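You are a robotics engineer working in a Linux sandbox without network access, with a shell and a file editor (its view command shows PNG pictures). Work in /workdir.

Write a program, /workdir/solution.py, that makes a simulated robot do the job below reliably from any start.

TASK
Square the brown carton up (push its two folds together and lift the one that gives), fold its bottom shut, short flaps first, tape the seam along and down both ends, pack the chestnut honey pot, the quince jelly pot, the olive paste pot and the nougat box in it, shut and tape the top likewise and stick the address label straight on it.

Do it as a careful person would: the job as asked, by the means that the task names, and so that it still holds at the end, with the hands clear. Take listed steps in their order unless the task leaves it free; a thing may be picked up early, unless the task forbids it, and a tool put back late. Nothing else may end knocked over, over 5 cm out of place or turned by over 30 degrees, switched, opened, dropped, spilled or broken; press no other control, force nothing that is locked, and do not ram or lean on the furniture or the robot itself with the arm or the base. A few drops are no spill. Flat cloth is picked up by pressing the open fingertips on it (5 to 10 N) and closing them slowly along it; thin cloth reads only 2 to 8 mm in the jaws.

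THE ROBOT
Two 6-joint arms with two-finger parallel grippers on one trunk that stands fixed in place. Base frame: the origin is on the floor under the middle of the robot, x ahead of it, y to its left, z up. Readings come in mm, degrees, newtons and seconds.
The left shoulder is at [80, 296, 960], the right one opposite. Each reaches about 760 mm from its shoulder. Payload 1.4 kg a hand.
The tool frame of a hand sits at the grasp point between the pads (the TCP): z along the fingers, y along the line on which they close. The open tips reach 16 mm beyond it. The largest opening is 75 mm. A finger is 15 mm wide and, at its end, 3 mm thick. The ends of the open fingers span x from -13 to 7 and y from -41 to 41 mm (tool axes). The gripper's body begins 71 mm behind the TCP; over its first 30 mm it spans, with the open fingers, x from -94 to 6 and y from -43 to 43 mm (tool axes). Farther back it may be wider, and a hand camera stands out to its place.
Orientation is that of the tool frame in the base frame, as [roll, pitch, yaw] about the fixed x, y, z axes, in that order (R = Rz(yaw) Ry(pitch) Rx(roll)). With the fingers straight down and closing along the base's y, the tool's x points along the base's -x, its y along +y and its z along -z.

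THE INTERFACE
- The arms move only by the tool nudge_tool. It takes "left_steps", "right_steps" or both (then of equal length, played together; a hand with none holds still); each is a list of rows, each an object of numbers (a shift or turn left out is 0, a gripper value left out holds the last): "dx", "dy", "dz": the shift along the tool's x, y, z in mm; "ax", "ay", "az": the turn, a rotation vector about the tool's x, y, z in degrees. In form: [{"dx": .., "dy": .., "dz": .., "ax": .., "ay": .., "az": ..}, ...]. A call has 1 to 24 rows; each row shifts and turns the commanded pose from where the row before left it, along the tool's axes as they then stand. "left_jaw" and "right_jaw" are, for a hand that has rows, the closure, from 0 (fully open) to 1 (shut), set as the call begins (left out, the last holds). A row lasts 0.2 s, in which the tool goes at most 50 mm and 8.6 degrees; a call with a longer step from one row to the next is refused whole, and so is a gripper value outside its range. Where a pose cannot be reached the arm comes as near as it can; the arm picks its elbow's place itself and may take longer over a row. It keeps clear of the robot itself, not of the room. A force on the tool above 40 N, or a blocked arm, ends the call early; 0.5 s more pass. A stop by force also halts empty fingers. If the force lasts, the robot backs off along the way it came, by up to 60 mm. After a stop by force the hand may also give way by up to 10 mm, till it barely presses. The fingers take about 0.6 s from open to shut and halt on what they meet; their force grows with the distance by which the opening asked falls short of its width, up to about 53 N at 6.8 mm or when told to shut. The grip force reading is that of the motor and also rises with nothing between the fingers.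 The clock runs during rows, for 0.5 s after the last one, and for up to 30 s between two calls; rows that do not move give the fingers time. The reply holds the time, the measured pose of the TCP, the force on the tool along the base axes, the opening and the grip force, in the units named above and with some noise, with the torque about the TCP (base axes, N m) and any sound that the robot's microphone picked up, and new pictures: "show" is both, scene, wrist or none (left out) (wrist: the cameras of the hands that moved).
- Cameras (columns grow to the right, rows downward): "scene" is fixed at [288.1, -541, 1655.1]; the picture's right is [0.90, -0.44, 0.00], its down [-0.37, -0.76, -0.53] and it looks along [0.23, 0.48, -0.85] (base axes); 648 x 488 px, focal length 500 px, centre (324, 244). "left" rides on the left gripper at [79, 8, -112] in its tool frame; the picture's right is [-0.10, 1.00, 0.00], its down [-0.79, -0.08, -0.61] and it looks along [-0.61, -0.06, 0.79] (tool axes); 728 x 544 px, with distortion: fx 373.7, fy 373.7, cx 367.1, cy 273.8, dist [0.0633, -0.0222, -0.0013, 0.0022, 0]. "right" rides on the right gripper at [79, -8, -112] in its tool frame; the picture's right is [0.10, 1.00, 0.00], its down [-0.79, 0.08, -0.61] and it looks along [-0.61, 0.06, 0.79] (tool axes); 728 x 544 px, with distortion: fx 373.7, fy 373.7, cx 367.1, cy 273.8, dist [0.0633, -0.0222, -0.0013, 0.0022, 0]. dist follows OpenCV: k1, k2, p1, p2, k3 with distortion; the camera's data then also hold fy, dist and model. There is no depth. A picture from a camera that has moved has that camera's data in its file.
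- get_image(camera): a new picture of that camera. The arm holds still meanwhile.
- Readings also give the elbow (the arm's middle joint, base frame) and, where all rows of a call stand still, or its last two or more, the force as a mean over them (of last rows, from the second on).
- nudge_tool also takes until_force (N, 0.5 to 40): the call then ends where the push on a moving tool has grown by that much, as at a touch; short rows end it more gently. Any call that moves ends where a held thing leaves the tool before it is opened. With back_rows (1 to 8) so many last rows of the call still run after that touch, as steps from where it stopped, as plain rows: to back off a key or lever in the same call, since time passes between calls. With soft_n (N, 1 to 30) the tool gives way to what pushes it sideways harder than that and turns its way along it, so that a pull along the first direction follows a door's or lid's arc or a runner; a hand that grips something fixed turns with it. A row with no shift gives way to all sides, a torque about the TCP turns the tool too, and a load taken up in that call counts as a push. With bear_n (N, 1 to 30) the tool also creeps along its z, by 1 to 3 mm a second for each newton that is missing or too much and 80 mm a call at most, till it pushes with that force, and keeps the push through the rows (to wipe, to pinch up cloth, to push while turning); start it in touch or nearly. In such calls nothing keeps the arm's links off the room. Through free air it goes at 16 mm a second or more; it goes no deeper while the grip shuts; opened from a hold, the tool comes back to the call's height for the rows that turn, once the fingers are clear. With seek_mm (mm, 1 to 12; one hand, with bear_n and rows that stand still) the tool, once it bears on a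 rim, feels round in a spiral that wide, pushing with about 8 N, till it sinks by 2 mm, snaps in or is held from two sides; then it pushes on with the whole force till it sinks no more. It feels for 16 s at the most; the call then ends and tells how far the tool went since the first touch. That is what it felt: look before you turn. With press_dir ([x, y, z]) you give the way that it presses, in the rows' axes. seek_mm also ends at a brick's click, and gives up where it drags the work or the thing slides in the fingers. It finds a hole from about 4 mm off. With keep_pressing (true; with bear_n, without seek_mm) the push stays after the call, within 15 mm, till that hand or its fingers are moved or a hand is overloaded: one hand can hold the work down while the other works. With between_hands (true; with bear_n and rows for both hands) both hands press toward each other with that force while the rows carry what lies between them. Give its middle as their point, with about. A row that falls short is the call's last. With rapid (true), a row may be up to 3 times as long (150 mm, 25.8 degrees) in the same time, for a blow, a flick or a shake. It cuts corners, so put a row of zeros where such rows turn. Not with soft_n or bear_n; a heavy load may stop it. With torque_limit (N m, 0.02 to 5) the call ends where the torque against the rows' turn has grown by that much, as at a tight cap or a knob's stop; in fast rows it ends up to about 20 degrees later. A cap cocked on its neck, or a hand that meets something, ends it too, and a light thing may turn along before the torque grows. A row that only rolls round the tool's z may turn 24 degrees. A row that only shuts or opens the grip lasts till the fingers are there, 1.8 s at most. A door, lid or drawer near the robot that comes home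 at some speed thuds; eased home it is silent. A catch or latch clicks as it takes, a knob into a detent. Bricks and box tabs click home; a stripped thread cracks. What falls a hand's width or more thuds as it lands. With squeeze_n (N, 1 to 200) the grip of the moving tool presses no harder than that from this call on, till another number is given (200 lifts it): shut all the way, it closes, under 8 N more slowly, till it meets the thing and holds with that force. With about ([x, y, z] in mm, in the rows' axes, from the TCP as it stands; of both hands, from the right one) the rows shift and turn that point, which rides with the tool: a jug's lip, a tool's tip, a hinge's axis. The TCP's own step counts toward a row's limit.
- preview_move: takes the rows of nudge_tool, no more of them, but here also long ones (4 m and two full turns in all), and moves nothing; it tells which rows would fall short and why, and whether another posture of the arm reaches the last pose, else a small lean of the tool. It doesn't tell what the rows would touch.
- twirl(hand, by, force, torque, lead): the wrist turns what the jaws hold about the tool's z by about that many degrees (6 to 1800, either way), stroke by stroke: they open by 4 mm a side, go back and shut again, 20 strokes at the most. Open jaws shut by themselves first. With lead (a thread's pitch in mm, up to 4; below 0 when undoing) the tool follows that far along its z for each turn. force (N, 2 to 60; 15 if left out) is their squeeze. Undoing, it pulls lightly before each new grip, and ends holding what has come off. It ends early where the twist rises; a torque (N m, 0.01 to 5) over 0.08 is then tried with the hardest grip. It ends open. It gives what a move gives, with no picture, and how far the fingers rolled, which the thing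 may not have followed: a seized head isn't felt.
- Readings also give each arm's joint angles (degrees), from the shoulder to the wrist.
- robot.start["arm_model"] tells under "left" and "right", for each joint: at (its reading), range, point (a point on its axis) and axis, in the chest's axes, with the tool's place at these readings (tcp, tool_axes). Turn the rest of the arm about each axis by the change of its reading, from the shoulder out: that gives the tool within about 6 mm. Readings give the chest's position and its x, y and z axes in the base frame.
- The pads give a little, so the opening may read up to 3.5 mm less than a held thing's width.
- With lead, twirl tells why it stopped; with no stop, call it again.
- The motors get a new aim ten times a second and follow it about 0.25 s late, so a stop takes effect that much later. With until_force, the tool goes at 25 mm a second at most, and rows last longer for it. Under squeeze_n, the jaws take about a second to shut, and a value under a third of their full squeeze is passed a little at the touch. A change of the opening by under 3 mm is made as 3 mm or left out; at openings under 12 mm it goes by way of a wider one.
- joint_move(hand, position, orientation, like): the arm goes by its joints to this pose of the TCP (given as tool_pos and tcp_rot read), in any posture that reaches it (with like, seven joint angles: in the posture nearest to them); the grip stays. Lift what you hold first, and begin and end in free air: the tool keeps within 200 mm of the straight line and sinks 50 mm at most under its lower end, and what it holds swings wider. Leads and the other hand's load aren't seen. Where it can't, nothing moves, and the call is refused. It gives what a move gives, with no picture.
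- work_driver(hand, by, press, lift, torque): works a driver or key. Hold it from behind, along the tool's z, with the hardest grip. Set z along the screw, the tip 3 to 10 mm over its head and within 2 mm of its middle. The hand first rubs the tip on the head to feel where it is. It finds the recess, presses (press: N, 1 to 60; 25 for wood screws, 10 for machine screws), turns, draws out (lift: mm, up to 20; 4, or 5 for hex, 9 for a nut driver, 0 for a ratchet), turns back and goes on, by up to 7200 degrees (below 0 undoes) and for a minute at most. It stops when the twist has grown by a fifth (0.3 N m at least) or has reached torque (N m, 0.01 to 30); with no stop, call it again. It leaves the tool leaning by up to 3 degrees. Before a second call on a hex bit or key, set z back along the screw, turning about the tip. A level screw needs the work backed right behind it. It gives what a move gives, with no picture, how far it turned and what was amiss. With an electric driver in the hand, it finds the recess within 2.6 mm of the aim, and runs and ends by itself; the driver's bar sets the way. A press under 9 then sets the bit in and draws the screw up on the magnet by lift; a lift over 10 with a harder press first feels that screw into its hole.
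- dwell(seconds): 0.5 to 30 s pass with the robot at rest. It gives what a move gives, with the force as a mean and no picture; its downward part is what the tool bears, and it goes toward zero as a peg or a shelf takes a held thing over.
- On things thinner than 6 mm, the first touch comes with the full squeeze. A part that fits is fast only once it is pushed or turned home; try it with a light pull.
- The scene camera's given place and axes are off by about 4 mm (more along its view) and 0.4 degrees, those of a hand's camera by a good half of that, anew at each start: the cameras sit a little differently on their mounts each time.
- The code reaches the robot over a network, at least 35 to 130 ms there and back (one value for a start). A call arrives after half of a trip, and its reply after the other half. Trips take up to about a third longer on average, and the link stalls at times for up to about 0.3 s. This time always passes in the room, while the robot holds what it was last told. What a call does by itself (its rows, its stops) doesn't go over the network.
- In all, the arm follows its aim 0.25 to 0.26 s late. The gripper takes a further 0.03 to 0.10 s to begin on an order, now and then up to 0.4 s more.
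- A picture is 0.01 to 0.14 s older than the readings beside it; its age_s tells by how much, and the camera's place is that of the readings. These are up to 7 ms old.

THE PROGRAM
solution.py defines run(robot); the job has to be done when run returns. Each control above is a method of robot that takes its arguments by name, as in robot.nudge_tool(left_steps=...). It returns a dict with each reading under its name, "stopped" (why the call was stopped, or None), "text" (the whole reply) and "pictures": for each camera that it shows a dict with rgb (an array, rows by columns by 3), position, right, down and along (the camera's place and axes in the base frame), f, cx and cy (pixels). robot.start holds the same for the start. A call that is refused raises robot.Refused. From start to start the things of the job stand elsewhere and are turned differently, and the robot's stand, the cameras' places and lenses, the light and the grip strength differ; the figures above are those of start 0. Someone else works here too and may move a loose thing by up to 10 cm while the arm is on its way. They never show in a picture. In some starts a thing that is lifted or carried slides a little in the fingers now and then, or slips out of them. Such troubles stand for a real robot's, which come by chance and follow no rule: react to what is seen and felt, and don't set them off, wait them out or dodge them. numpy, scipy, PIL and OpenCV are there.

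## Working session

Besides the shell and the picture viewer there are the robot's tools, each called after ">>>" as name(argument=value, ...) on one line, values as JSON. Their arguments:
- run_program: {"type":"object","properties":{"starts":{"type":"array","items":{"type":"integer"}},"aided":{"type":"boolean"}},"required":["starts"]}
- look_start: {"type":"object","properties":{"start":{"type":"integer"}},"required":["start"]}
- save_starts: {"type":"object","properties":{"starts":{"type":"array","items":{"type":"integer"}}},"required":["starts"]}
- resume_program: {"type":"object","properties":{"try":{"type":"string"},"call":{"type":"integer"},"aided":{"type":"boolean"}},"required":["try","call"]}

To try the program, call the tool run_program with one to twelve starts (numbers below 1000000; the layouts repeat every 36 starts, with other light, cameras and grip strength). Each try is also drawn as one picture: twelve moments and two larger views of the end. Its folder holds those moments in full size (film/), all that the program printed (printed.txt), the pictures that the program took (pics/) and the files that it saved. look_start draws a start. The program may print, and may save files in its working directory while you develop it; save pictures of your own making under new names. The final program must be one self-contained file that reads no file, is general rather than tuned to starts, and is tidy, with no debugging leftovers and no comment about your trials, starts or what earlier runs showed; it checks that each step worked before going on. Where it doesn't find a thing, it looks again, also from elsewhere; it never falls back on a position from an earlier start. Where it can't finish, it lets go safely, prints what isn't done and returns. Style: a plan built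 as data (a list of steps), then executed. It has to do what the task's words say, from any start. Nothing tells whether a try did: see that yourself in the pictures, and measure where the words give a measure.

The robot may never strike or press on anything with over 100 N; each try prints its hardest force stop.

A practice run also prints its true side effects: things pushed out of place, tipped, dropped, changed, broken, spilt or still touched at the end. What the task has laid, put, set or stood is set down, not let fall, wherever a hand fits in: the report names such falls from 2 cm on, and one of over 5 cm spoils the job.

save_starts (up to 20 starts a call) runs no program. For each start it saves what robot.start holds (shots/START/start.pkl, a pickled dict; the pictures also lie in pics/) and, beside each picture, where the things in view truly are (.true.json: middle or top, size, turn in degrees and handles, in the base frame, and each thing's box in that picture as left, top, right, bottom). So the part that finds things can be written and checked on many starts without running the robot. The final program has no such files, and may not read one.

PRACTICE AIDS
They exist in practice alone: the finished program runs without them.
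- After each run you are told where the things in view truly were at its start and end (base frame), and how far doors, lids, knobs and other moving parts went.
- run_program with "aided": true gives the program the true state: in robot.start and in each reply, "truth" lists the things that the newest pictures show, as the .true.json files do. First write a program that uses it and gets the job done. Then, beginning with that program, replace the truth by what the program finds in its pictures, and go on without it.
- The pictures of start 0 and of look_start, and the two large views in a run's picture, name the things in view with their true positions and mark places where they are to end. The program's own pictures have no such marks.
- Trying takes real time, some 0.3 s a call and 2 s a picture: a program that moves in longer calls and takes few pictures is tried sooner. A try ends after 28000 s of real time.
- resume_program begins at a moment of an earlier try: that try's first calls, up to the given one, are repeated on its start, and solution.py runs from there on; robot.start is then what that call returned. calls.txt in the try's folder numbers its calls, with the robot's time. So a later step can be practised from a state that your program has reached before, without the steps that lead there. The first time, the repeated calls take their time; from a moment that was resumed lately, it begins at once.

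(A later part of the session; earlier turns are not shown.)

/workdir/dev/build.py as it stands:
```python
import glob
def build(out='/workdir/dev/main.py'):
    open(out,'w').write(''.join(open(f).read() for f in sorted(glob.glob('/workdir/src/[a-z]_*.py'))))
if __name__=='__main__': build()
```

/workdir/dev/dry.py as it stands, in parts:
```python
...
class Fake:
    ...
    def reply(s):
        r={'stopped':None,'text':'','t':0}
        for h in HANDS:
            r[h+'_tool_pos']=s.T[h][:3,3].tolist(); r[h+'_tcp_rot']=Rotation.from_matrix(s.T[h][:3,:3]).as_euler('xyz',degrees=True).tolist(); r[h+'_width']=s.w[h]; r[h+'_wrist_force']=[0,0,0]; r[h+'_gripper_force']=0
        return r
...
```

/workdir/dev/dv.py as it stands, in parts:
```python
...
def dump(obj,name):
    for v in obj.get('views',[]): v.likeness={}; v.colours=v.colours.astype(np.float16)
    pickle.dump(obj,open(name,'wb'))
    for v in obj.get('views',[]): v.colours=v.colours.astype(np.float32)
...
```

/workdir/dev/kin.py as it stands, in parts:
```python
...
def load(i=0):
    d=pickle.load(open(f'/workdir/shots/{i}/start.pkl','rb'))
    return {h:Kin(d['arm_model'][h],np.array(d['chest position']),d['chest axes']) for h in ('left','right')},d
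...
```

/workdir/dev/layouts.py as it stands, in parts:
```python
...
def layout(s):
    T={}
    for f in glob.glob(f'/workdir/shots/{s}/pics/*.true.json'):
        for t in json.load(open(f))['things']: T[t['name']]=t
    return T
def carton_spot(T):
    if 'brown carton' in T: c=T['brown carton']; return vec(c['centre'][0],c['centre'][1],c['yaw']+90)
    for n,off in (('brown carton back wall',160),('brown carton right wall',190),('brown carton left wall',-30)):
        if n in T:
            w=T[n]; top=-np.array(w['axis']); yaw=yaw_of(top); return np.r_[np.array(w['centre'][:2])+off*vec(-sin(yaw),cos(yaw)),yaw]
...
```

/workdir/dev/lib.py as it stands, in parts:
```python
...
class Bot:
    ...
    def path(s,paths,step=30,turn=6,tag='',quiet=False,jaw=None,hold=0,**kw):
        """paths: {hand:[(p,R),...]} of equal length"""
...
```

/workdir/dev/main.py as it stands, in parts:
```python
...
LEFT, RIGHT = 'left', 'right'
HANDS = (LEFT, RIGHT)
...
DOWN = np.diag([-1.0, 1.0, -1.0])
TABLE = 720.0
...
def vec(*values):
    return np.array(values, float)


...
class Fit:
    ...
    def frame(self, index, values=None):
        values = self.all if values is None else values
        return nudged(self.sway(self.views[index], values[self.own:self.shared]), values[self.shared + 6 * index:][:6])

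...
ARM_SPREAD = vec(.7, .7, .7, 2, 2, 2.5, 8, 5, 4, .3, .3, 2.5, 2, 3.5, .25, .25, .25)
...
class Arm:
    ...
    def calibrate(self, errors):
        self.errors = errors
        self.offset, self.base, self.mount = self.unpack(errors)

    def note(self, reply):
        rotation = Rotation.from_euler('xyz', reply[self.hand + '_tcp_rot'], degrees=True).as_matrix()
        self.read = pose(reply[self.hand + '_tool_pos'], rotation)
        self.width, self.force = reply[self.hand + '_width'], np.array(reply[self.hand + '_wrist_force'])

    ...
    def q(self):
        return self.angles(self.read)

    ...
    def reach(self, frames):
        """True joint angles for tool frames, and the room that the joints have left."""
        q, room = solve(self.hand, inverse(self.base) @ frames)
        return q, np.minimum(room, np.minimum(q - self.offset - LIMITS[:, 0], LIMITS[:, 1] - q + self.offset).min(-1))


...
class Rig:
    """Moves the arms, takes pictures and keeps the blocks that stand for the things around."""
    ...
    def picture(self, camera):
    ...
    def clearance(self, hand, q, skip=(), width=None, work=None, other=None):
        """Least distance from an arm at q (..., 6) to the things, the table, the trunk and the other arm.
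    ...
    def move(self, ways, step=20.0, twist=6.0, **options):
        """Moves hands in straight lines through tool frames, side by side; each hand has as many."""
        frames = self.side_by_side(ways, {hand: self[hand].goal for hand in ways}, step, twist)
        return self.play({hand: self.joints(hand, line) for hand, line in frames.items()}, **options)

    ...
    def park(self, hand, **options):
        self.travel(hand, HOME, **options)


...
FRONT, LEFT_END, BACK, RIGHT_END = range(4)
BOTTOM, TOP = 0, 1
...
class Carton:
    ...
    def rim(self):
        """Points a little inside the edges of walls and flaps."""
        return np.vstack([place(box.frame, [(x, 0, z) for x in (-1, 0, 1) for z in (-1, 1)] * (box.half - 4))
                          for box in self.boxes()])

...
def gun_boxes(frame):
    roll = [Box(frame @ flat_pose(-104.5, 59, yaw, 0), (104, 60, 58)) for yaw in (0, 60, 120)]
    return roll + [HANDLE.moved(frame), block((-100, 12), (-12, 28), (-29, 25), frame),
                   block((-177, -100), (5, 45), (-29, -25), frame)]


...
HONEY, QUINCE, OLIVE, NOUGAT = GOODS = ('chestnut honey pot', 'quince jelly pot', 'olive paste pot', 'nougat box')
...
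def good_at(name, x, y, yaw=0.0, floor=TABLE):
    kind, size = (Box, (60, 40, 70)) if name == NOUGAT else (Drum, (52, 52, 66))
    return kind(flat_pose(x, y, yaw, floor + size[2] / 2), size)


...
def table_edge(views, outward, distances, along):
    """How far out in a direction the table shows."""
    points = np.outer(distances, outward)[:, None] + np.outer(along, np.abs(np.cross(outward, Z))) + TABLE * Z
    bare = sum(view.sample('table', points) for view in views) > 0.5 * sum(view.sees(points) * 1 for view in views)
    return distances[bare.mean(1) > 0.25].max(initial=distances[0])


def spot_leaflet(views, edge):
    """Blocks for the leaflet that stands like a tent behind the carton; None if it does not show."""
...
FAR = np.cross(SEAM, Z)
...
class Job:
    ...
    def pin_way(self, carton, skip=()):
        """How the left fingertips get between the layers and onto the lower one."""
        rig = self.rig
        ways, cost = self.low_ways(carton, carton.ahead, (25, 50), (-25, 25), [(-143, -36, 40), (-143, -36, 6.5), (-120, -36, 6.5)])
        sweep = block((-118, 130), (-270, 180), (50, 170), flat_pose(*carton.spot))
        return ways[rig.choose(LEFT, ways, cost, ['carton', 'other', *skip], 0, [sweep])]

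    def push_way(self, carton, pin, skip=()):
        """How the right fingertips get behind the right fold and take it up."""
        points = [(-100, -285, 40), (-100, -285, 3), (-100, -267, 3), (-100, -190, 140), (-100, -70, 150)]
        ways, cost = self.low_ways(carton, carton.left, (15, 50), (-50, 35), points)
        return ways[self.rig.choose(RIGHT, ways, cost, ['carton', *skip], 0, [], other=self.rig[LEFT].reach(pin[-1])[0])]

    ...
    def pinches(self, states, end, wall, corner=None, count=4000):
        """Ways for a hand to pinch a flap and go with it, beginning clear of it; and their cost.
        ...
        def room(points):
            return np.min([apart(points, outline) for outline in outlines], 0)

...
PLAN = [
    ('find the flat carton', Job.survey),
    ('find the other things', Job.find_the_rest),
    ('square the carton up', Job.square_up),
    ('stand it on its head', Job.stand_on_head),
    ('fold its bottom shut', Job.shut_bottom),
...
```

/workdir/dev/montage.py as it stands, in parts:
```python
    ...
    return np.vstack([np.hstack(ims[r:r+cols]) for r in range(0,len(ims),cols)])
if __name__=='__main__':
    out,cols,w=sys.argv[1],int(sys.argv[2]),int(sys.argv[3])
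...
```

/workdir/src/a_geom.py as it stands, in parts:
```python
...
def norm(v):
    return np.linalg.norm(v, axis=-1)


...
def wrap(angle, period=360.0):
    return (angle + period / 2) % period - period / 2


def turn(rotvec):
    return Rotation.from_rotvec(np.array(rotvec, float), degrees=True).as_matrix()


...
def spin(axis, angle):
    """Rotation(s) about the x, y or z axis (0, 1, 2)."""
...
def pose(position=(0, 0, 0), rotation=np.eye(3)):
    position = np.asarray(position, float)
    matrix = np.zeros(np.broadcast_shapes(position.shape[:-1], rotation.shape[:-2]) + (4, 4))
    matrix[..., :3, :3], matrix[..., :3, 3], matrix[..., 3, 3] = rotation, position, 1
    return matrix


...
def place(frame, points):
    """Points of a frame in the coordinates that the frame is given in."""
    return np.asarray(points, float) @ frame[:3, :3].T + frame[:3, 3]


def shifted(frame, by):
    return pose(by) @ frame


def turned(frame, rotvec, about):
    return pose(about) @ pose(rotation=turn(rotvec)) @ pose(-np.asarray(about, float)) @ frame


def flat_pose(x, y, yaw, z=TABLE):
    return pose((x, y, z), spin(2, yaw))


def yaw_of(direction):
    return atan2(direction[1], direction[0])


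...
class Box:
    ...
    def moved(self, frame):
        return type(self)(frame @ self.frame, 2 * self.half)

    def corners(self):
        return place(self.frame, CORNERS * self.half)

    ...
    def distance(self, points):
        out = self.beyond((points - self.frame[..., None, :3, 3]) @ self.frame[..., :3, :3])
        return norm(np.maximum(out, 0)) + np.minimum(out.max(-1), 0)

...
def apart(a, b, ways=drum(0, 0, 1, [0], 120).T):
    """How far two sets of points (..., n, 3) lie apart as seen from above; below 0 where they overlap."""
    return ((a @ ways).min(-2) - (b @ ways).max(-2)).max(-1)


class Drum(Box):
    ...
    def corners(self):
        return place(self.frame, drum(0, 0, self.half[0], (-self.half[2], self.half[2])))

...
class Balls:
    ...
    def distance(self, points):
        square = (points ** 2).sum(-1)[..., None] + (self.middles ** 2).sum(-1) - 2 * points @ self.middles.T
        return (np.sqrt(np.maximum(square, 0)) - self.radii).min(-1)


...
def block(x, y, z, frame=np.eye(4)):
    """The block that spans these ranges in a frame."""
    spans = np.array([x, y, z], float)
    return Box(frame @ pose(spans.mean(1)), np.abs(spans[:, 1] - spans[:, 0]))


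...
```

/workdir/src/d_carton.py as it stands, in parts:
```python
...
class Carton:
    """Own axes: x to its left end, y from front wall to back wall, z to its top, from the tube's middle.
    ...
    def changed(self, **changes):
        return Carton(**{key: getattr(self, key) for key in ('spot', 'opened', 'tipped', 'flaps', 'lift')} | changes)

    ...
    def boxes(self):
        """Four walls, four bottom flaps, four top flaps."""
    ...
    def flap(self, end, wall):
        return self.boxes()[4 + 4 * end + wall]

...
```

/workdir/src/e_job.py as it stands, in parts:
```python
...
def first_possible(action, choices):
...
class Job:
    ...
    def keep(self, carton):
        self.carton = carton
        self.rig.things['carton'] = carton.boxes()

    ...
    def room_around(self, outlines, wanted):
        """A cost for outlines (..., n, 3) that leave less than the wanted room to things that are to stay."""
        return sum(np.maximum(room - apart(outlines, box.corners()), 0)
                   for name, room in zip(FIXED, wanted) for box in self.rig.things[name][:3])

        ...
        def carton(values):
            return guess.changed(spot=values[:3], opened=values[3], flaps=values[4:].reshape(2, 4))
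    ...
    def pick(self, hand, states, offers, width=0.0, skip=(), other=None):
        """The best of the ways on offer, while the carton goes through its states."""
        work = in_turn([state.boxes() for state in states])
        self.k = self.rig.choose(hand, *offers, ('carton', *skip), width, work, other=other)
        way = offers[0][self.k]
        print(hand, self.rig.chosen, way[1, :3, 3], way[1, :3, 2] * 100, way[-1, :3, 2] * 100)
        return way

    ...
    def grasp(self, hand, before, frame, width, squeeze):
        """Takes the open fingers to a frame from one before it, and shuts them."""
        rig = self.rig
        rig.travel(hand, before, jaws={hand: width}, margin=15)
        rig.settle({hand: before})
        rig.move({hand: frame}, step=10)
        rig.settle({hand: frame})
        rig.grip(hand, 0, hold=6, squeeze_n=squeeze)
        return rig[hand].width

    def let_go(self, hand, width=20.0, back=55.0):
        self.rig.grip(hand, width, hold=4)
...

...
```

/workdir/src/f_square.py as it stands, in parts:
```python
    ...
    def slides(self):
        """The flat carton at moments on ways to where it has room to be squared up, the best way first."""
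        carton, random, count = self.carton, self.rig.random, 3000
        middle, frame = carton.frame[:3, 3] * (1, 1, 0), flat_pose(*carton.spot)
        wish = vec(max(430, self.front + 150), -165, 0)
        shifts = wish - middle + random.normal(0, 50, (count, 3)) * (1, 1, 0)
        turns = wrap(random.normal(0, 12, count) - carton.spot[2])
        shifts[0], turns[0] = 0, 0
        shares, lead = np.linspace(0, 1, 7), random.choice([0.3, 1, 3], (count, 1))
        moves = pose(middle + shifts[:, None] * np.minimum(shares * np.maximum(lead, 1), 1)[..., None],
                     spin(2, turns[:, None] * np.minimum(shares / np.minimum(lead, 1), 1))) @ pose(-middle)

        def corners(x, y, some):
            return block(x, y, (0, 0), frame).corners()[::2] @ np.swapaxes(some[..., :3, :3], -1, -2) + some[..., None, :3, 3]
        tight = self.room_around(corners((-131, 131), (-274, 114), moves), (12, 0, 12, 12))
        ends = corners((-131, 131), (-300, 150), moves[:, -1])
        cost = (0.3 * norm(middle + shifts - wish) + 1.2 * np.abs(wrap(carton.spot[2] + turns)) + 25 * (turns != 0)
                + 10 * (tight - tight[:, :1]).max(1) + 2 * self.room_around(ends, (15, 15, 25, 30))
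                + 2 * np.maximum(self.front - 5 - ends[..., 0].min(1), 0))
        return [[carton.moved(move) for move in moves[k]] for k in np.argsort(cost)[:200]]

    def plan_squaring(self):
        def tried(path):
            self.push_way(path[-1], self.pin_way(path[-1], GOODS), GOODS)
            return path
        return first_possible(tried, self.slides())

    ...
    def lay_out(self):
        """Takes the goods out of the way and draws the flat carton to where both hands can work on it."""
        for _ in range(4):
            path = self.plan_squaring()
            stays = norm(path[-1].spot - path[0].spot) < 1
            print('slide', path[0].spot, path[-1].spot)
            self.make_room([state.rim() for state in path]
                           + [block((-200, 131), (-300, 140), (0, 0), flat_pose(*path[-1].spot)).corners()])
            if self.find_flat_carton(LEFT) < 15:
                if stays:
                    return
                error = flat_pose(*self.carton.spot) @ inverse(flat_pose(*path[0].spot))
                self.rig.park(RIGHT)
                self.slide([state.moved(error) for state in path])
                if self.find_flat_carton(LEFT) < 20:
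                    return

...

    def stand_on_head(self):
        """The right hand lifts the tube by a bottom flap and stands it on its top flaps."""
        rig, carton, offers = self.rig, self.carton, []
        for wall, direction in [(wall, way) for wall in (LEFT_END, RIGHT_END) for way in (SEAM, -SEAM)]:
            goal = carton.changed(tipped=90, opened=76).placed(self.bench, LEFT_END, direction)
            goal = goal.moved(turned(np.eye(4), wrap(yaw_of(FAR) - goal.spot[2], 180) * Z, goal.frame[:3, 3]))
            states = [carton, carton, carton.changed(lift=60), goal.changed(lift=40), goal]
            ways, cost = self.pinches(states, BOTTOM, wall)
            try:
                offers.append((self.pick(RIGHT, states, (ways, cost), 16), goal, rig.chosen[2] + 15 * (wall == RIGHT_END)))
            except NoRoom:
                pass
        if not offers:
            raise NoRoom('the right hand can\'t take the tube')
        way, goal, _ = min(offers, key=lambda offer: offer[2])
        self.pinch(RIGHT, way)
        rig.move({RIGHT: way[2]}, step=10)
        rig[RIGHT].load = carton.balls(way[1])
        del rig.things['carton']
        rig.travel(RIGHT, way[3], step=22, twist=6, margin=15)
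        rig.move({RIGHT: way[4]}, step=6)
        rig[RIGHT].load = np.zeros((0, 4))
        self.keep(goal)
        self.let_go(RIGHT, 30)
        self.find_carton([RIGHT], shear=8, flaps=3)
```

```bash
cd /workdir && python - <<'E'
p='src/f_square.py'; s=open(p).read()
a=s.index("        for wall, direction in [(wall, way)"); b=s.index("            states = [carton, carton, carton.changed(lift=60)")
s=s[:a]+'''        standing = Carton((0, 0, yaw_of(-FAR)), 76, 90)
        standing = standing.moved(pose(np.r_[self.bench - standing.frame[:2, 3], 0]))
        for wall, angle in [(wall, angle) for wall in (LEFT_END, RIGHT_END) for angle in (0, 180)]:
            goal = standing.moved(turned(np.eye(4), angle * Z, standing.frame[:3, 3]))
'''+s[b:]
s=s.replace("        self.keep(goal)\n        self.let_go(RIGHT, 30)","        self.keep(standing)\n        self.let_go(RIGHT, 30)")
open(p,'w').write(s)
E
python dev/build.py; cd dev; cat > worlds.py <<'E'
from layouts import *
W={}
for s in range(36):
    T=layout(s); st=pickle.load(open(f'/workdir/shots/{s}/start.pkl','rb'))
    class R:
        start=st
        def get_image(s,camera): return st
    rig=Rig(R()); V=[rig.picture(c) for c in ('scene',LEFT,RIGHT)]
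    fr=-table_edge(V,-X,np.arange(-450,-90,4.),np.arange(-700,300,15.)); le=table_edge(V,Y,np.arange(250,650,4.),np.arange(fr+20,fr+600,15.))
    lf=spot_leaflet(V,fr); l=T['address label']; F=flat_pose(*l['centre'][:2],l['yaw']+90,795)@pose(-57*X)
    g=[t for n,t in T.items() if 'gun' in n]
    G=flat_pose(*g[0]['centre'][:2],g[0]['yaw'],749)@pose((141,-50.5,0)) if g else None
    W[s]=dict(front=fr,side=le,leaflet=lf,label=F,gun=G,spot=carton_spot(T),goods={n:(*T[n]['centre'][:2],T[n]['yaw']) for n in GOODS})
    print(s,int(fr),int(le),None if lf is None else lf[0].frame[:2,3].round(),'gun',g[0]['centre'][:2] if g else None,W[s]['spot'].round(),end=' | ' if s%2==0 else '\n')
pickle.dump(W,open('worlds.pkl','wb'))
E
python worlds.py
```

```text
0 306 538 [ 878. -210.] gun None [441. -71.  17.] | 1 258 486 [ 799. -266.] gun None [495. -92. -10.]
2 250 366 [ 802. -370.] gun None [ 445. -230.    0.] | 3 194 438 [ 746. -245.] gun None [ 395. -130.    0.]
4 226 442 [ 777. -374.] gun None [ 395. -130.    0.] | 5 254 486 [ 826. -235.] gun None [368. -72.   5.]
6 198 550 [ 700. -271.] gun None [414. -73.   7.] | 7 314 394 [ 865. -204.] gun None [ 444. -202.   16.]
8 262 562 [ 825. -328.] gun None [449. -50.  13.] | 9 250 406 [ 802. -335.] gun None [ 485. -195.    7.]
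10 222 550 [ 795. -388.] gun None [374. -22.  -1.] | 11 210 530 [ 792. -300.] gun None [326. -43.  19.]
12 258 454 [ 760. -390.] gun None [ 422. -163.  -14.] | 13 262 402 [ 792. -319.] gun None [ 400. -224.  -11.]
14 250 502 [ 802. -295.] gun None [443. -60.  -4.] | 15 254 446 [ 796. -270.] gun None [ 401. -194.   82.]
16 202 478 [ 744. -240.] gun None [395. -80.   0.] | 17 202 450 [ 761. -286.] gun None [ 471. -125.    5.]
18 210 474 [ 752. -240.] gun None [395. -80.   0.] | Traceback (most recent call last):
  File "/workdir/dev/worlds.py", line 13, in <module>
    W[s]=dict(front=fr,side=le,leaflet=lf,label=F,gun=G,spot=carton_spot(T),goods={n:(*T[n]['centre'][:2],T[n]['yaw']) for n in GOODS})
                                                                                       ~^^^
KeyError: 'chestnut honey pot'
```

```bash
cd /workdir/dev; python - <<'E'
s=open('worlds.py').read()
a=s.index("    g=[t for n,t"); b=s.index("pickle.dump(W")
s=s[:a]+'''    sp=carton_spot(T); rnd=np.random.default_rng(s); fr=int((fr+10)/50)*50
    f=glob.glob(f'/workdir/runs/073_start{s}/views.pkl')
    if f: T.update(pickle.load(open(f[0],'rb'))['truth'])
    g=[t for n,t in T.items() if 'gun' in n]
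    if g: G=flat_pose(*g[0]['centre'][:2],g[0]['yaw'],749)@pose((141,-50.5,0))
    else:
        G=flat_pose(fr+rnd.uniform(180,260),le-900,rnd.uniform(-20,24),749)@pose((141,-50.5,0))
        while min(apart(Carton(sp).rim(),b.corners()) for b in gun_boxes(G))<12: G=shifted(G,-10*Y)
    goods={n:(*T[n]['centre'][:2],T[n]['yaw']) for n in GOODS if n in T}
    for n in GOODS:
        while n not in goods:
            p=rnd.uniform((fr+50,sp[1]+150),(fr+200,le-100))
            if all(norm(p-q[:2])>80 for q in goods.values()): goods[n]=(*p,0)
    W[s]=dict(front=fr,side=le,leaflet=lf,label=F,gun=G,spot=sp,goods=goods)
    if s>18: print(s,int(fr),int(le),None if lf is None else lf[0].frame[:2,3].round(),place(G,(-141,50,0))[:2].round(),sp.round(),end=' | ' if s%2 else '\\n')
'''+s[b:]
open('worlds.py','w').write(s)
E
python worlds.py
cat > sim.py <<'E'
"""whole plan on an ideal robot with known layouts: planning failures"""
import sys,io,contextlib,multiprocessing as mp
from dv import *
import dv
WORLDS=pickle.load(open('/workdir/dev/worlds.pkl','rb'))
class Blank:
    pass
class Fake:
    Refused=KeyError
    def __init__(s,start): s.start=start; s.n=0; s.rows=0; s.pics=0
    def reply(s):
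        r={'stopped':None,'text':s.__dict__.pop('text',''),'t':0}; s.n+=1
        for h in HANDS:
            r[h+'_tool_pos']=s.T[h][:3,3].tolist(); r[h+'_tcp_rot']=Rotation.from_matrix(s.T[h][:3,:3]).as_euler('xyz',degrees=True).tolist(); r[h+'_width']=s.w[h]; r[h+'_wrist_force']=[0,0,0]; r[h+'_gripper_force']=0
        return r
    def nudge_tool(s,**k):
        s.rows+=max(len(k.get(h+'_steps',[])) for h in HANDS)
        for h in HANDS:
            for r in k.get(h+'_steps',[]):
                d=vec(r['dx'],r['dy'],r['dz']); a=vec(r['ax'],r['ay'],r['az']); assert norm(d)<=50 and norm(a)<=8.6,r
                s.T[h]=s.T[h]@pose(d,turn(a))
            if h+'_jaw' in k:
                s.w[h]=75*(1-k[h+'_jaw'])
                if k[h+'_jaw']==1 and 'squeeze_n' in k:
                    p=s.job.rig[h].goal[:3,3][None]; d={n:min(b.distance(p)[0] for b in bs) for n,bs in s.job.rig.things.items() if bs}; n=min(d,key=d.get)
                    s.w[h]=0.2 if d[n]>8 else {'gun':21.8,'carton':2.9,NOUGAT:38.7,HONEY:51,OLIVE:51,QUINCE:51}.get(n,.2)
        return s.reply()
    def dwell(s,**k): return s.reply()
class F2:
    def __init__(s,shape,guess,*a,**k): s.values=np.array(guess,float); s.quality=1; s.matched=100; s.doubt=s.values*0
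def patch(fake):
    dv.Fit=main.Fit=F2; main.GIVE*=0; main.STICK*=0
    main.Rig.touch=lambda s,ways,far,**k:(s.move({h:shifted(s[h].goal,w*far/4) for h,w in ways.items()}),list(ways))[1]
    main.match=lambda views,marks,frames:np.ones(len(frames))
    def pic(s,c): fake.pics+=1; return Blank()
    main.Rig.picture=pic
    main.spot_gun=lambda *a:fake.job.gun if fake.job.gun is not None else fake.world['gun']
    main.spot_label=lambda *a:fake.world['label']; main.spot_leaflet=lambda *a:fake.world['leaflet']
    main.spot_good=lambda n,*a:fake.job.rig.things[n][0] if n in fake.job.rig.things else good_at(n,*fake.world['goods'][n])
    main.spot_flat_carton=lambda v:fake.job.carton.spot
    main.table_edge=lambda v,o,*a:-fake.world['front'] if o[0] else fake.world['side']
    if os.path.exists('/workdir/dev/simx.py'): exec(open('/workdir/dev/simx.py').read(),dict(globals(),fake=fake))
def make(s):
    fake=Fake(pickle.load(open(f'/workdir/shots/{s%36}/start.pkl','rb'))); fake.world=WORLDS[s%36]; patch(fake); job=fake.job=Job(fake); rig=job.rig; rig.random=np.random.default_rng(s)
    fake.T={h:rig[h].aim for h in HANDS}; fake.w={h:75 for h in HANDS}
    rig.things['unknown']=[block((170,1000),(-800,600),(TABLE,TABLE+85)),block((640,1000),(-600,200),(TABLE,1050))]
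    for h in HANDS: rig[h].calibrate(rig.random.normal(0,1,17)*ARM_SPREAD*.7); rig.park(h)
    job.keep(Carton(fake.world['spot'])); job.views=[Blank()]; return job
def one(s,plan=None,verbose=False):
    out=io.StringIO(); t=time.time(); msg='ok'
    with contextlib.redirect_stdout(sys.stdout if verbose else out):
        job=make(s); marks=[]
        for name,f,*a in (plan or PLAN[1:]):
            print('>>',name,job.rig.robot.n,round(time.time()-t,1))
            try: f(job,*a)
            except Trouble as e:
                msg=f'{name}: {e} @'+'/'.join(x.name for x in traceback.extract_tb(e.__traceback__)[1:-1]); break
    open(f'/tmp/sim_{s}.txt','w').write(out.getvalue()); rb=job.rig.robot
    return f"{s} {msg} [{rb.n}c {rb.rows}r {rb.pics}p {time.time()-t:.0f}s aside{out.getvalue().count('aside')} b{job.bench.astype(int)} p{job.packing.astype(int)}]"
if __name__=='__main__':
    S=[int(a) for a in sys.argv[1:]] or range(36)
    if len(S)==1: print(one(S[0],verbose=True))
    else:
        with mp.Pool(2) as p:
            for r in p.imap(one,S): print(r,flush=True)
E
export OMP_NUM_THREADS=1 OPENBLAS_NUM_THREADS=1; python sim.py 5 2>&1 | cut -c1-170
```

```text
19 200 362 [ 712. -391.] [ 414. -538.] [ 398. -171.  -10.] | 20 300 438 [ 846. -280.] [ 502. -482.] [ 495. -130.    0.]
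21 300 422 [ 840. -330.] [ 543. -558.] [ 474. -200.    0.] | 22 300 394 [ 780. -305.] [ 509. -536.] [ 471. -181.  -15.]
23 250 398 [ 818. -399.] [ 486. -532.] [ 446. -173.   28.] | 24 200 398 [ 718. -325.] [ 408. -578.] [ 301. -122.   -8.]
25 200 434 [ 753. -214.] [ 393. -476.] [ 359. -144.   11.] | 26 300 478 [ 881. -264.] [ 519. -422.] [487. -55.  15.]
27 250 402 [ 810. -429.] [ 486. -508.] [ 444. -172.    7.] | 28 200 542 [ 787. -124.] [ 448. -408.] [467. -48.   3.]
29 250 454 [ 807. -336.] [ 434. -506.] [ 442. -141.  -14.] | 30 350 550 [ 935. -176.] [ 616. -433.] [485. -49.  14.]
31 200 434 [ 742. -290.] [ 452. -466.] [ 395. -130.    0.] | 32 250 430 [ 772. -339.] [ 443. -500.] [ 399. -138.   -5.]
33 250 394 [ 802. -325.] [ 466. -536.] [ 445. -180.    0.] | 34 200 438 [ 752. -265.] [ 380. -512.] [ 454. -152.  -15.]
35 350 450 [ 901. -304.] [ 557. -510.] [ 469. -167.    1.] | >> find the other things 2 0.1
table 250 486.0 bench [ 420. -120.] [380. -55.]
>> square the carton up 9 0.4
 WHY left reach 762 of 1500 per pt [762 762 762]
  clear per pt [0 0 3]
  gaps [ -3.9 -12.8  -4.8] z [ 39.1 -17.1 -90.4] [ 39.1 -17.1 -90.4] [(-13, 'trunk', 0, 'pt', 1, 'ball', 23), (-5, 'work', 0, 'pt', 2, 'ball', 18), (83, 'trunk', 1, 'pt',
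 WHY left reach 757 of 1500 per pt [757 757 757]
  clear per pt [ 0  0 13]
  gaps [ -2.2 -11.   -3.7] z [ 40.6 -12.4 -90.5] [ 40.6 -12.4 -90.5] [(-11, 'trunk', 0, 'pt', 1, 'ball', 23), (-4, 'work', 0, 'pt', 2, 'ball', 12), (81, 'trunk', 1, 'pt',
 WHY left reach 731 of 1500 per pt [731 731 731]
  clear per pt [0 0 8]
  gaps [ -3.8 -12.5  -4.2] z [ 40.1 -15.1 -90.3] [ 40.1 -15.1 -90.3] [(-12, 'trunk', 0, 'pt', 1, 'ball', 23), (-4, 'work', 0, 'pt', 2, 'ball', 12), (79, 'trunk', 1, 'pt',
 WHY left reach 734 of 1500 per pt [734 734 734]
  clear per pt [136   6 116]
  gaps [ 7.6 -1.6 -1.9] z [ 42.2  -6.7 -90.4] [ 42.2  -6.7 -90.4] [(-2, 'trunk', 0, 'pt', 1, 'ball', 24), (-2, 'work', 0, 'pt', 2, 'ball', 15), (79, 'trunk', 1, 'pt', 1, 
 WHY left reach 754 of 1500 per pt [754 754 754]
  clear per pt [151   2 131]
  gaps [ 7.  -1.6 -1.9] z [ 42.5  -8.7 -90.1] [ 42.5  -8.7 -90.1] [(-2, 'trunk', 0, 'pt', 1, 'ball', 23), (-2, 'work', 0, 'pt', 2, 'ball', 18), (82, 'trunk', 1, 'pt', 1, 
 WHY left reach 763 of 1500 per pt [763 763 763]
  clear per pt [181  10 159]
  gaps [ 7.4 -1.3 -1.4] z [ 43.9 -13.9 -88.8] [ 43.9 -13.9 -88.8] [(-1, 'trunk', 0, 'pt', 1, 'ball', 23), (-1, 'work', 0, 'pt', 2, 'ball', 21), (82, 'trunk', 1, 'pt', 1, 
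 WHY left reach 735 of 1500 per pt [735 735 735]
  clear per pt [310 126 334]
  gaps [17.3  3.6  3.4] z [ 43.   24.6 -86.9] [ 43.   24.6 -86.9] [(3, 'work', 0, 'pt', 2, 'ball', 18), (4, 'trunk', 0, 'pt', 1, 'ball', 24), (80, 'trunk', 1, 'pt', 0, 'b
 WHY left reach 784 of 1500 per pt [784 784 784]
  clear per pt [0 0 1]
  gaps [ -5.7 -13.5  -5.3] z [ 39.4 -16.3 -90.5] [ 39.4 -16.3 -90.5] [(-14, 'trunk', 0, 'pt', 1, 'ball', 23), (-5, 'work', 0, 'pt', 2, 'ball', 12), (81, 'trunk', 1, 'pt',
slide [368. -72.   5.] [405.3  -8.   12.3]
chestnut honey pot [27.5 33.6  0.4] 1.005231135296441 [  -1.7    0.2 -100. ] [  -1.3   -1.1 -100. ]
51
aside chestnut honey pot [400.6 435.7]
left [35.1 25.1  0.1] [331.3  11.6 747. ] [   0.1   -0.1 -100. ] [   0.1   -0.1 -100. ]
right [42.7 20.4  0. ] [ 394.2 -299.2  747. ] [   0.    0. -100.] [   0.    0. -100.]
>> stand it on its head 54 4.4
 WHY right reach 109 of 4000 per pt [821 673 876 838 926]
  clear per pt [  0   0   0 105 105]
  gaps [-48.3 -48.9 -20.   -1.2  -1.2] z [ 49.6  64.4 -58.2] [ 74.4  24.2 -62.3] [(-49, 'trunk', 0, 'pt', 1, 'ball', 7), (-3, 'work', 6, 'pt', 1, 'ball', 26), (2, 'work',
 WHY right reach 0 of 4000 per pt [ 830  698  881  904 1009]
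  best room [-13.3 -11.8  -3.3 -14.1  -3.2] [ 40.6  42.   46.4 101.1  85.4  22.1]
 WHY right reach 0 of 4000 per pt [378 437 512 859 956]
  best room [  0.8   6.5   8.8 -25.9 -25.8] [  58.    -9.7  121.8   43.3  108.5 -143.9]
 WHY right reach 0 of 4000 per pt [381 435 525 822 930]
  best room [-54.4 -36.  -26.3 -57.  -56.8] [ 11.4  63.7  13.8 144.   93.9 174.6]
5 stand it on its head: the right hand can't take the tube @ [54c 480r 15p 5s aside0 b[ 420 -120] p[380 -55]]
```

```bash
cd /workdir/dev; cat > m1.py <<'E'
from sim import *
VERBOSE[0]=False
def tube_ok(job,carton):
    standing = Carton((0, 0, yaw_of(-FAR)), 76, 90); standing = standing.moved(pose(np.r_[BENCH - standing.frame[:2, 3], 0])); r=''
    for i,(wall,angle) in enumerate([(w,a) for w in (LEFT_END,RIGHT_END,BACK) for a in (0,180)]):
        goal = standing.moved(turned(np.eye(4), angle * Z, standing.frame[:3, 3])); states = [carton, carton, carton.changed(lift=60), goal.changed(lift=40), goal]
        try: job.pick(RIGHT, states, job.pinches(states, BOTTOM, wall,count=1500), 16); r+='LlRrBb'[i]
        except NoRoom: pass
    return r
def row(a):
    yaw,x=a; o=f'{yaw:3} {x} '
    with contextlib.redirect_stdout(io.StringIO()):
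        job=make(5); del job.rig.things['unknown']
        for y in range(20,-231,-50):
            c=Carton((x,y,yaw)); r=''
            try: p=job.pin_way(c); r+=f'p{job.rig.chosen[2]:.0f}'; job.push_way(c,p); r+=f'u{job.rig.chosen[2]:.0f}'
            except NoRoom: pass
            o+=f"{r+' '+tube_ok(job,c.changed(opened=55))+'/'+tube_ok(job,c.changed(opened=78)):15}"
    return o
print('        '+''.join(f'{y:<15}' for y in range(20,-231,-50)))
with mp.Pool(2) as p:
    for r in p.imap(row,[(yaw,x) for yaw in (-30,-15,0,15) for x in (380,420,460,500,540)]): print(r)
E
export OMP_NUM_THREADS=1 OPENBLAS_NUM_THREADS=1; time python m1.py
```

```text
        20             -30            -80            -130           -180           -230           
-30 380  /L             /L             /L             /L             /L             /L            
-30 420 p41 L/         p42 L/L        p44 L/L        p41 L/L        p41 L/L        p41u11 L/L     
-30 460 p1 L/          p0 L/L         p8 L/L         p7 L/L         p6 L/L         p6u11 L/L      
-30 500 p0u11 L/       p0u12 L/L      p0u13 L/L      p1u13 L/L      p1u13 L/L      p1u6 L/        
-30 540 p0u2 L/        p0u2 L/        p0u2 L/L       p1u2 L/L       p1u3 L/        p1u1 /         
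-15 380  /              /              /              /              /              /             
-15 420 p57u17 L/L     p57u16 L/L     p58u16 L/L     p57u13 /L      p57u1 /L       p57u1 /        
-15 460 p13u4 L/L      p13u4 L/L      p15u4 L/L      p14u3 /        p14u1 /        p15u1 /        
-15 500 p0u0 L/L       p1u1 L/L       p0u1 /         p1u1 /         p1u1 /         p7u1 /         
-15 540 p0u0 L/        p1u1 /         p0u1 /         p1u1 /         p1u1 /         p13u1 /        
  0 380  /              /              /              /              /              /             
  0 420 p42u0 /        p43u1 /        p45u1 /        p43u1 /        p54u1 /         /             
  0 460 p3u0 /         p3u1 /         p4u1 /         p2u1 /         p15u3 /        p69u8 /        
  0 500 p0u0 /         p1u1 /         p0u1 /         p2u2 /         p15u5 /         /             
  0 540 p0u0 /         p1u1 /         p0u1 /         p5u3 /         p20u8 /         /             
 15 380  /              /              /              /              /              /             
 15 420 p12u0 /        p13u1 /        p22u3 /        p38u8 /         /              /             
 15 460 p0u0 /         p1u3 /         p6u7 /         p19u10 /        /              /             
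 15 500 p0u5 /         p1u7 /         p10u12 /       p23u14 /        /              /             
 15 540 p0u6 /         p1u10 /        p14u16 /       p37u14 /        /              /             
real	0m23.895s
user	0m43.451s
sys	0m2.897s
```

```bash
cd /workdir/dev; cat > m2.py <<'E'
from sim import *
VERBOSE[0]=False
def row(a):
    spot,op=a; o=f'{spot} {op} '
    with contextlib.redirect_stdout(io.StringIO()):
        job=make(5); del job.rig.things['unknown']; carton=Carton(spot,op)
        standing = Carton((0, 0, yaw_of(-FAR)), 76, 90); standing = standing.moved(pose(np.r_[BENCH - standing.frame[:2, 3], 0]))
        for hand,wall in ((RIGHT,LEFT_END),(RIGHT,RIGHT_END),(RIGHT,BACK),(LEFT,LEFT_END),(LEFT,RIGHT_END),(LEFT,BACK)):
            o+=f' {hand[0]}{wall}:'
            for angle in range(-90,270,20):
                goal = standing.moved(turned(np.eye(4), angle * Z, standing.frame[:3, 3])); states = [carton, carton, carton.changed(lift=60), goal.changed(lift=40), goal]
                try: job.pick(hand, states, job.pinches(states, BOTTOM, wall,count=1500), 16); o+=str(min(9,int(job.rig.chosen[2]/10)))
                except NoRoom: o+='.'
    return o
with mp.Pool(2) as p:
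    for r in p.imap(row,[((x,y,yaw),op) for yaw in (-20,-10,0,10) for x,y in ((440,-50),(440,-150),(500,-50),(500,-150)) for op in (55,78)]): print(r)
E
export OMP_NUM_THREADS=1 OPENBLAS_NUM_THREADS=1; time python m2.py | column -t
```

```text
bash: column: command not found

real	0m40.957s
user	1m17.607s
sys	0m1.654s
```

```bash
cd /workdir/dev; export OMP_NUM_THREADS=1 OPENBLAS_NUM_THREADS=1; sed -i "s/o=f'{spot} {op} '/o=f'{str(spot):17} {op}'/; s/for yaw in (-20,-10,0,10)/for yaw in (-20,-5,10)/; s/((440,-50),(440,-150),(500,-50),(500,-150))/((440,-50),(440,-150),(500,-100))/" m2.py; python m2.py | tr '.' '-'
```

```text
(440, -50, -20)   55 r1:----22223--------- r3:------------------ r2:------------------ l1:------------------ l3:------------------ l2:------------------
(440, -50, -20)   78 r1:----22223--------- r3:------------------ r2:------------------ l1:------------------ l3:------------------ l2:------------------
(440, -150, -20)  55 r1:-----2223--------- r3:------------------ r2:------------------ l1:------------------ l3:------------------ l2:------------------
(440, -150, -20)  78 r1:-----2223--------- r3:------------------ r2:------------------ l1:------------------ l3:------------------ l2:------------------
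(500, -100, -20)  55 r1:-----2223--------- r3:------------------ r2:------------------ l1:------------------ l3:------------------ l2:------------------
(500, -100, -20)  78 r1:-----2223--------- r3:------------------ r2:------------------ l1:------------------ l3:------------------ l2:------------------
(440, -50, -5)    55 r1:-----5555--------- r3:------------------ r2:------------------ l1:------------------ l3:------------------ l2:------------------
(440, -50, -5)    78 r1:-----4445--------- r3:------------------ r2:------------------ l1:------------------ l3:------------------ l2:------------------
(440, -150, -5)   55 r1:------------------ r3:------------------ r2:------------------ l1:------------------ l3:------------------ l2:------------------
(440, -150, -5)   78 r1:------------------ r3:------------------ r2:------------------ l1:------------------ l3:------------------ l2:------------------
(500, -100, -5)   55 r1:------------------ r3:------------------ r2:------------------ l1:------------------ l3:------------------ l2:------------------
(500, -100, -5)   78 r1:------------------ r3:------------------ r2:------------------ l1:------------------ l3:------------------ l2:------------------
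(440, -50, 10)    55 r1:------------------ r3:------------------ r2:------------------ l1:5---------------43 l3:------------------ l2:------------------
(440, -50, 10)    78 r1:------------------ r3:------------------ r2:------------------ l1:3---------------33 l3:------------------ l2:------------------
(440, -150, 10)   55 r1:------------------ r3:------------------ r2:------------------ l1:------------------ l3:------------------ l2:------------------
(440, -150, 10)   78 r1:------------------ r3:------------------ r2:------------------ l1:2---------------33 l3:------------------ l2:------------------
(500, -100, 10)   55 r1:------------------ r3:------------------ r2:------------------ l1:4---------------44 l3:------------------ l2:---------------6--
(500, -100, 10)   78 r1:------------------ r3:------------------ r2:------------------ l1:---------------655 l3:------------------ l2:------------------
```

```bash
cd /workdir/dev; cat > m3.py <<'E'
from sim import *
VERBOSE[0]=False
job=make(5); del job.rig.things['unknown']; rig=job.rig
for op in (65,):
  c=Carton((480,-130,0),op)
  for hand in HANDS:
    for wall in (LEFT_END,RIGHT_END,BACK):
      f=c.flap(BOTTOM,wall)
      for flip in (0,180):
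        o=f'{hand[0]}{wall} {flip:3} '
        for sl in range(-80,81,10):
            al=np.linspace(-1,1,12)*(f.half[0]-16); G=f.frame@pose(np.outer(al,X)+(FLAP/2-18)*Z,spin(1,sl)@DOWN@spin(2,flip))
            W=np.stack([G@pose(-45*Z),G],1); q,room=rig[hand].reach(W); g=rig.clearance(hand,q,['carton'],16,c.boxes()).min(1); room=room.min(1); k=np.minimum(room,g).argmax()
            o+=f'{room[k]:4.0f}/{g[k]:<3.0f}' if min(room[k],g[k])>-8 else '   -    '
        print(o)
E
python m3.py
```

```text
l1   0    -       -       -       -       -       -       -       -       -      13/3    19/4    27/-0   28/-4   12/-6    6/-8    -       -    
l1 180    -       -       -       -       -       -       -       -       -       -       -       -      -6/5    -2/-1   -0/1    -1/-0    -    
l3   0    -       -       -       -       -       -       -       -       -       -       -       -       -       -       -       -       -    
l3 180    -       -       -       -       -       -       -       -       -       -       -       -       -       -       -       -       -    
l2   0    -      -2/3     -       -       -       -       -       -       -       -       -       -       -       -       -       -       -    
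l2 180   -4/-4   -8/-7    -       -      -6/-6    -       -       -       -       -       -       -       -       -       -       -       -    
r1   0    -       -       -       -       -       -       -       -       -       2/1    13/4    20/-0   21/-4   29/-6   39/-5   51/-4   54/-4 
r1 180    -       -       -       -       -       -       -       -       -       -       -       -      -8/-7   -6/-5    -       -       -    
r3   0    -       -       -       -       -       -       -       -       -       -       -       -       -       -       -       -       -    
r3 180   36/-3   49/-2   38/-2   28/-3   10/-1    3/-2   -8/-2    -       -       -       -       -       -       -       -       -       -    
r2   0    -       -       -       -       -       -       -       -       -       -       -       -       -       -       -       -       -    
r2 180    -       -       -       -       -      -6/-6    -       -       -       -       -       -       -       -      -2/3    -4/3     -    
```

```bash
cd /workdir && python - <<'E'
p='src/f_square.py'; s=open(p).read()
s=s.replace('''        wish = vec(max(430, self.front + 150), -165, 0)
        shifts = wish - middle + random.normal(0, 50, (count, 3)) * (1, 1, 0)
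        turns = wrap(random.normal(0, 12, count) - carton.spot[2])
''','''        wish = vec(max(450, self.front + 130), -165, 0)
        shifts = wish - middle + random.normal(0, (25, 55, 0), (count, 3))
        turns = wrap(random.normal(-19, 6, count) - carton.spot[2])
''')
a=s.index("        cost = (0.3 * norm(middle"); b=s.index("        return [[carton.moved")
s=s[:a]+'''        pin, push = np.transpose(moves[:, -1] @ frame @ np.transpose([(-143, -36, 0, 1), (-100, -285, 0, 1)]))[:, 0]
        pinch = carton.changed(opened=65).flap(BOTTOM, LEFT_END).frame @ pose(20 * Z, spin(1, 58) @ DOWN @ spin(2, 180))
        wrist = self.rig[RIGHT].reach(moves[:, -1] @ pinch)[1]
        cost = (0.15 * norm(middle + shifts - wish) + 25 * (turns != 0) + 5 * np.maximum(14 - wrist, 0)
                + 10 * (tight - tight[:, :1]).max(1) + self.room_around(ends, (0, 0, 15, 15))
                + 2 * np.maximum(max(315, self.front) - pin, 0) + 2 * np.maximum(275 - push, 0))
        self.cost = np.sort(cost)[0]
'''+s[b:]
s=s.replace('''            self.push_way(path[-1], self.pin_way(path[-1], GOODS), GOODS)
''','''            self.push_way(path[-1], self.pin_way(path[-1], GOODS), GOODS)
            self.upending(path[-1].changed(opened=65), ['other', *GOODS])
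''')
a=s.index("    def stand_on_head"); b=s.index("        self.pinch(RIGHT, way)")
s=s[:a]+'''    def upending(self, carton, skip=()):
        """How the right hand takes the tube by a bottom flap and stands it on its top flaps; and how it then stands."""
        def tried(angle):
            goal = Carton((0, 0, yaw_of(-FAR) + angle), 76, 90)
            goal = goal.moved(pose(np.r_[self.bench - goal.frame[:2, 3], 0]))
            states = [carton, carton, carton.changed(lift=60), goal.changed(lift=40), goal]
            return self.pick(RIGHT, states, self.pinches(states, BOTTOM, LEFT_END), 16, skip), goal
        return first_possible(tried, (6, 15, 25))

    def stand_on_head(self):
        rig, carton = self.rig, self.carton
        way, standing = self.upending(carton)
'''+s[b:]
s=s.replace("print('slide', path[0].spot, path[-1].spot)","print('slide', path[0].spot, path[-1].spot, round(self.cost))")
open(p,'w').write(s)
E
python dev/build.py; cd dev; export OMP_NUM_THREADS=1 OPENBLAS_NUM_THREADS=1; python sim.py 5 2>&1 | cut -c1-130
```

```text
>> find the other things 2 0.1
table 250 486.0 bench [ 420. -120.] [380. -55.]
>> square the carton up 9 0.4
 WHY right reach 582 of 1500 per pt [ 597  585  600  978 1497]
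  clear per pt [157   2  47 582 582]
  gaps [15.5  0.1 10.5 67.3 39.4] z [  0.6  62.5 -78. ] [  0.6  62.5 -78. ] [(0, 'trunk', 0, 'pt', 1, 'ball', 26), (39, 'other', [
right [30.2  8.9 24.7] [422.6  57.4 777.2] [ 83.2 -16.7 -52.9] [ 53.3  23.7 -81.2]
slide [368. -72.   5.] [476.6 -70.3 -28.2] 82
chestnut honey pot [35.6 34.2  0.6] -4.648542728706403 [  6.8   4.4 -99.7] [  8.1  -0.2 -99.7]
51
aside chestnut honey pot [405.4 427.6]
left [16.2 21.1  0.7] [ 331.8 -104.9  747.1] [  -1.2    0.  -100. ] [  -1.2    0.  -100. ]
right [48.  20.4  0. ] [ 377.3 -288.3  747. ] [   0.    -0.1 -100. ] [   0.    -0.1 -100. ]
>> stand it on its head 55 2.8
right [28.6  8.5 25.4] [420.8  37.2 772.4] [ 88.7  -0.4 -46.2] [ 56.8  25.3 -78.3]
>> fold its bottom shut 66 4.1
right [14.   9.2 19.3] [315.9 -31.7 959.5] [ 30.2   8.7 -94.9] [  3.8  53.2 -84.6]
right [14.4  9.2 18.8] [ 444.1 -236.7  959.5] [ 22.   13.7 -96.6] [ 45.2 -23.5 -86.1]
right [34.2 16.8  2.7] [ 414.7 -193.9  988.4] [ 31.1  64.6 -69.7] [ 27.5  17.2 -94.6]
left [32.4 10.2 15.8] [399.9 -17.3 975.8] [  8.  -54.  -83.8] [ 47.1 -65.2 -59.4]
right [13.9  8.4 22.3] [ 427.9 -185.2  992.1] [ 14.7  54.9 -82.3] [ 30.8  19.3 -93.2]
left [13.1  8.4 24.5] [440.6   1.4 964.6] [ 50.2 -80.3 -32.1] [ 68.4 -69.  -23.8]
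left [18.9  9.2 19.3] [301.5 -84.7 965.2] [ 50.4 -80.6 -31.2] [ 32.7 -91.6 -23.2]
left [27.6 19.4  2.8] [452.7 -76.  971.6] [  1.7 -69.  -72.4] [-14.  -61.1 -77.9]
right [18.5 17.2  0.1] [ 384.5 -159.   972.7] [ 17.9  46.7 -86.6] [ 61.8  36.3 -69.8]
>> tape its bottom 119 12.9
left [42.1 24.6  0. ] [370.4 -40.7 961.2] [ 30.4 -48.7 -81.9] [ 30.4 -48.7 -81.9]
0 0
>> turn it upright 198 14.1
left [33.4 19.6  3.7] [294.6 -44.4 836. ] [ 78.8 -40.6 -46.3] [  4.8 -86.8 -49.3]
right [13.2 15.4 37.4] [ 428.4 -264.3  835.7] [ 24.4  86.2 -44.4] [ -4.3  68.2 -73. ]
left [18.5 17.3 15.7] [321.2 -27.  799.8] [ 61.5 -64.7 -45.1] [ 10.4 -96.7 -23.5]
right [17.5 20.6 25.6] [ 451.7 -250.2  801. ] [ 37.6  75.6 -53.6] [-21.8  38.5 -89.7]
>> open its top out 232 15.0
left [17.1  9.2 17.3] [347.8  56.7 880.2] [   0.1    0.  -100. ] [ 24.9 -39.8 -88.3]
right [15.5  9.2 20.3] [ 396.6 -176.4  880.2] [ 27.2  17.  -94.7] [  3.7  54.7 -83.6]
>> pack the chestnut honey pot 247 17.0
chestnut honey pot [47.2  9.9 19.6] -41.26051001685239 [ 49.1 -44.1 -75.2] [ 41.8 -51.  -75.2]
51
>> pack the quince jelly pot 260 17.6
quince jelly pot [32.2  9.7 17. ] -12.263783807198386 [ 12.6  17.1 -97.7] [ 15.3 -14.8 -97.7]
51
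>> pack the olive paste pot 272 18.6
olive paste pot [25.5 12.4  8.1] -2.779815036582498 [ -0.5  -4.8 -99.9] [  1.3  -4.7 -99.9]
51
>> pack the nougat box 284 19.9
nougat box [13.7  8.9 20.2] 10.054726508055445 [-11.2 -13.4 -98.5] [ -8.9  15.  -98.5]
38.7
>> fold its top shut 296 21.4
 WHY right reach 756 of 4000 per pt [ 756  864  864 1012 1116 1170 1198 1177 1100 1155]
  clear per pt [417 630 630 229 254   0   0   0 229  87]
  gaps [-3.6 -6.4 -6.4 -0.   4.9 -5.  -8.4 -8.5 -8.5 -8.4] z [ 85.8  25.8 -44.3] [ 61.2  65.2 -44.8] [(-8, 'work', 8, 'pt', 7, 'ba
5 fold its top shut: the right hand has no room at [349. 115. 912.] @shut_top/shut/lean_flap/bend/pick/_c [296c 2439r 41p 24s asid
```

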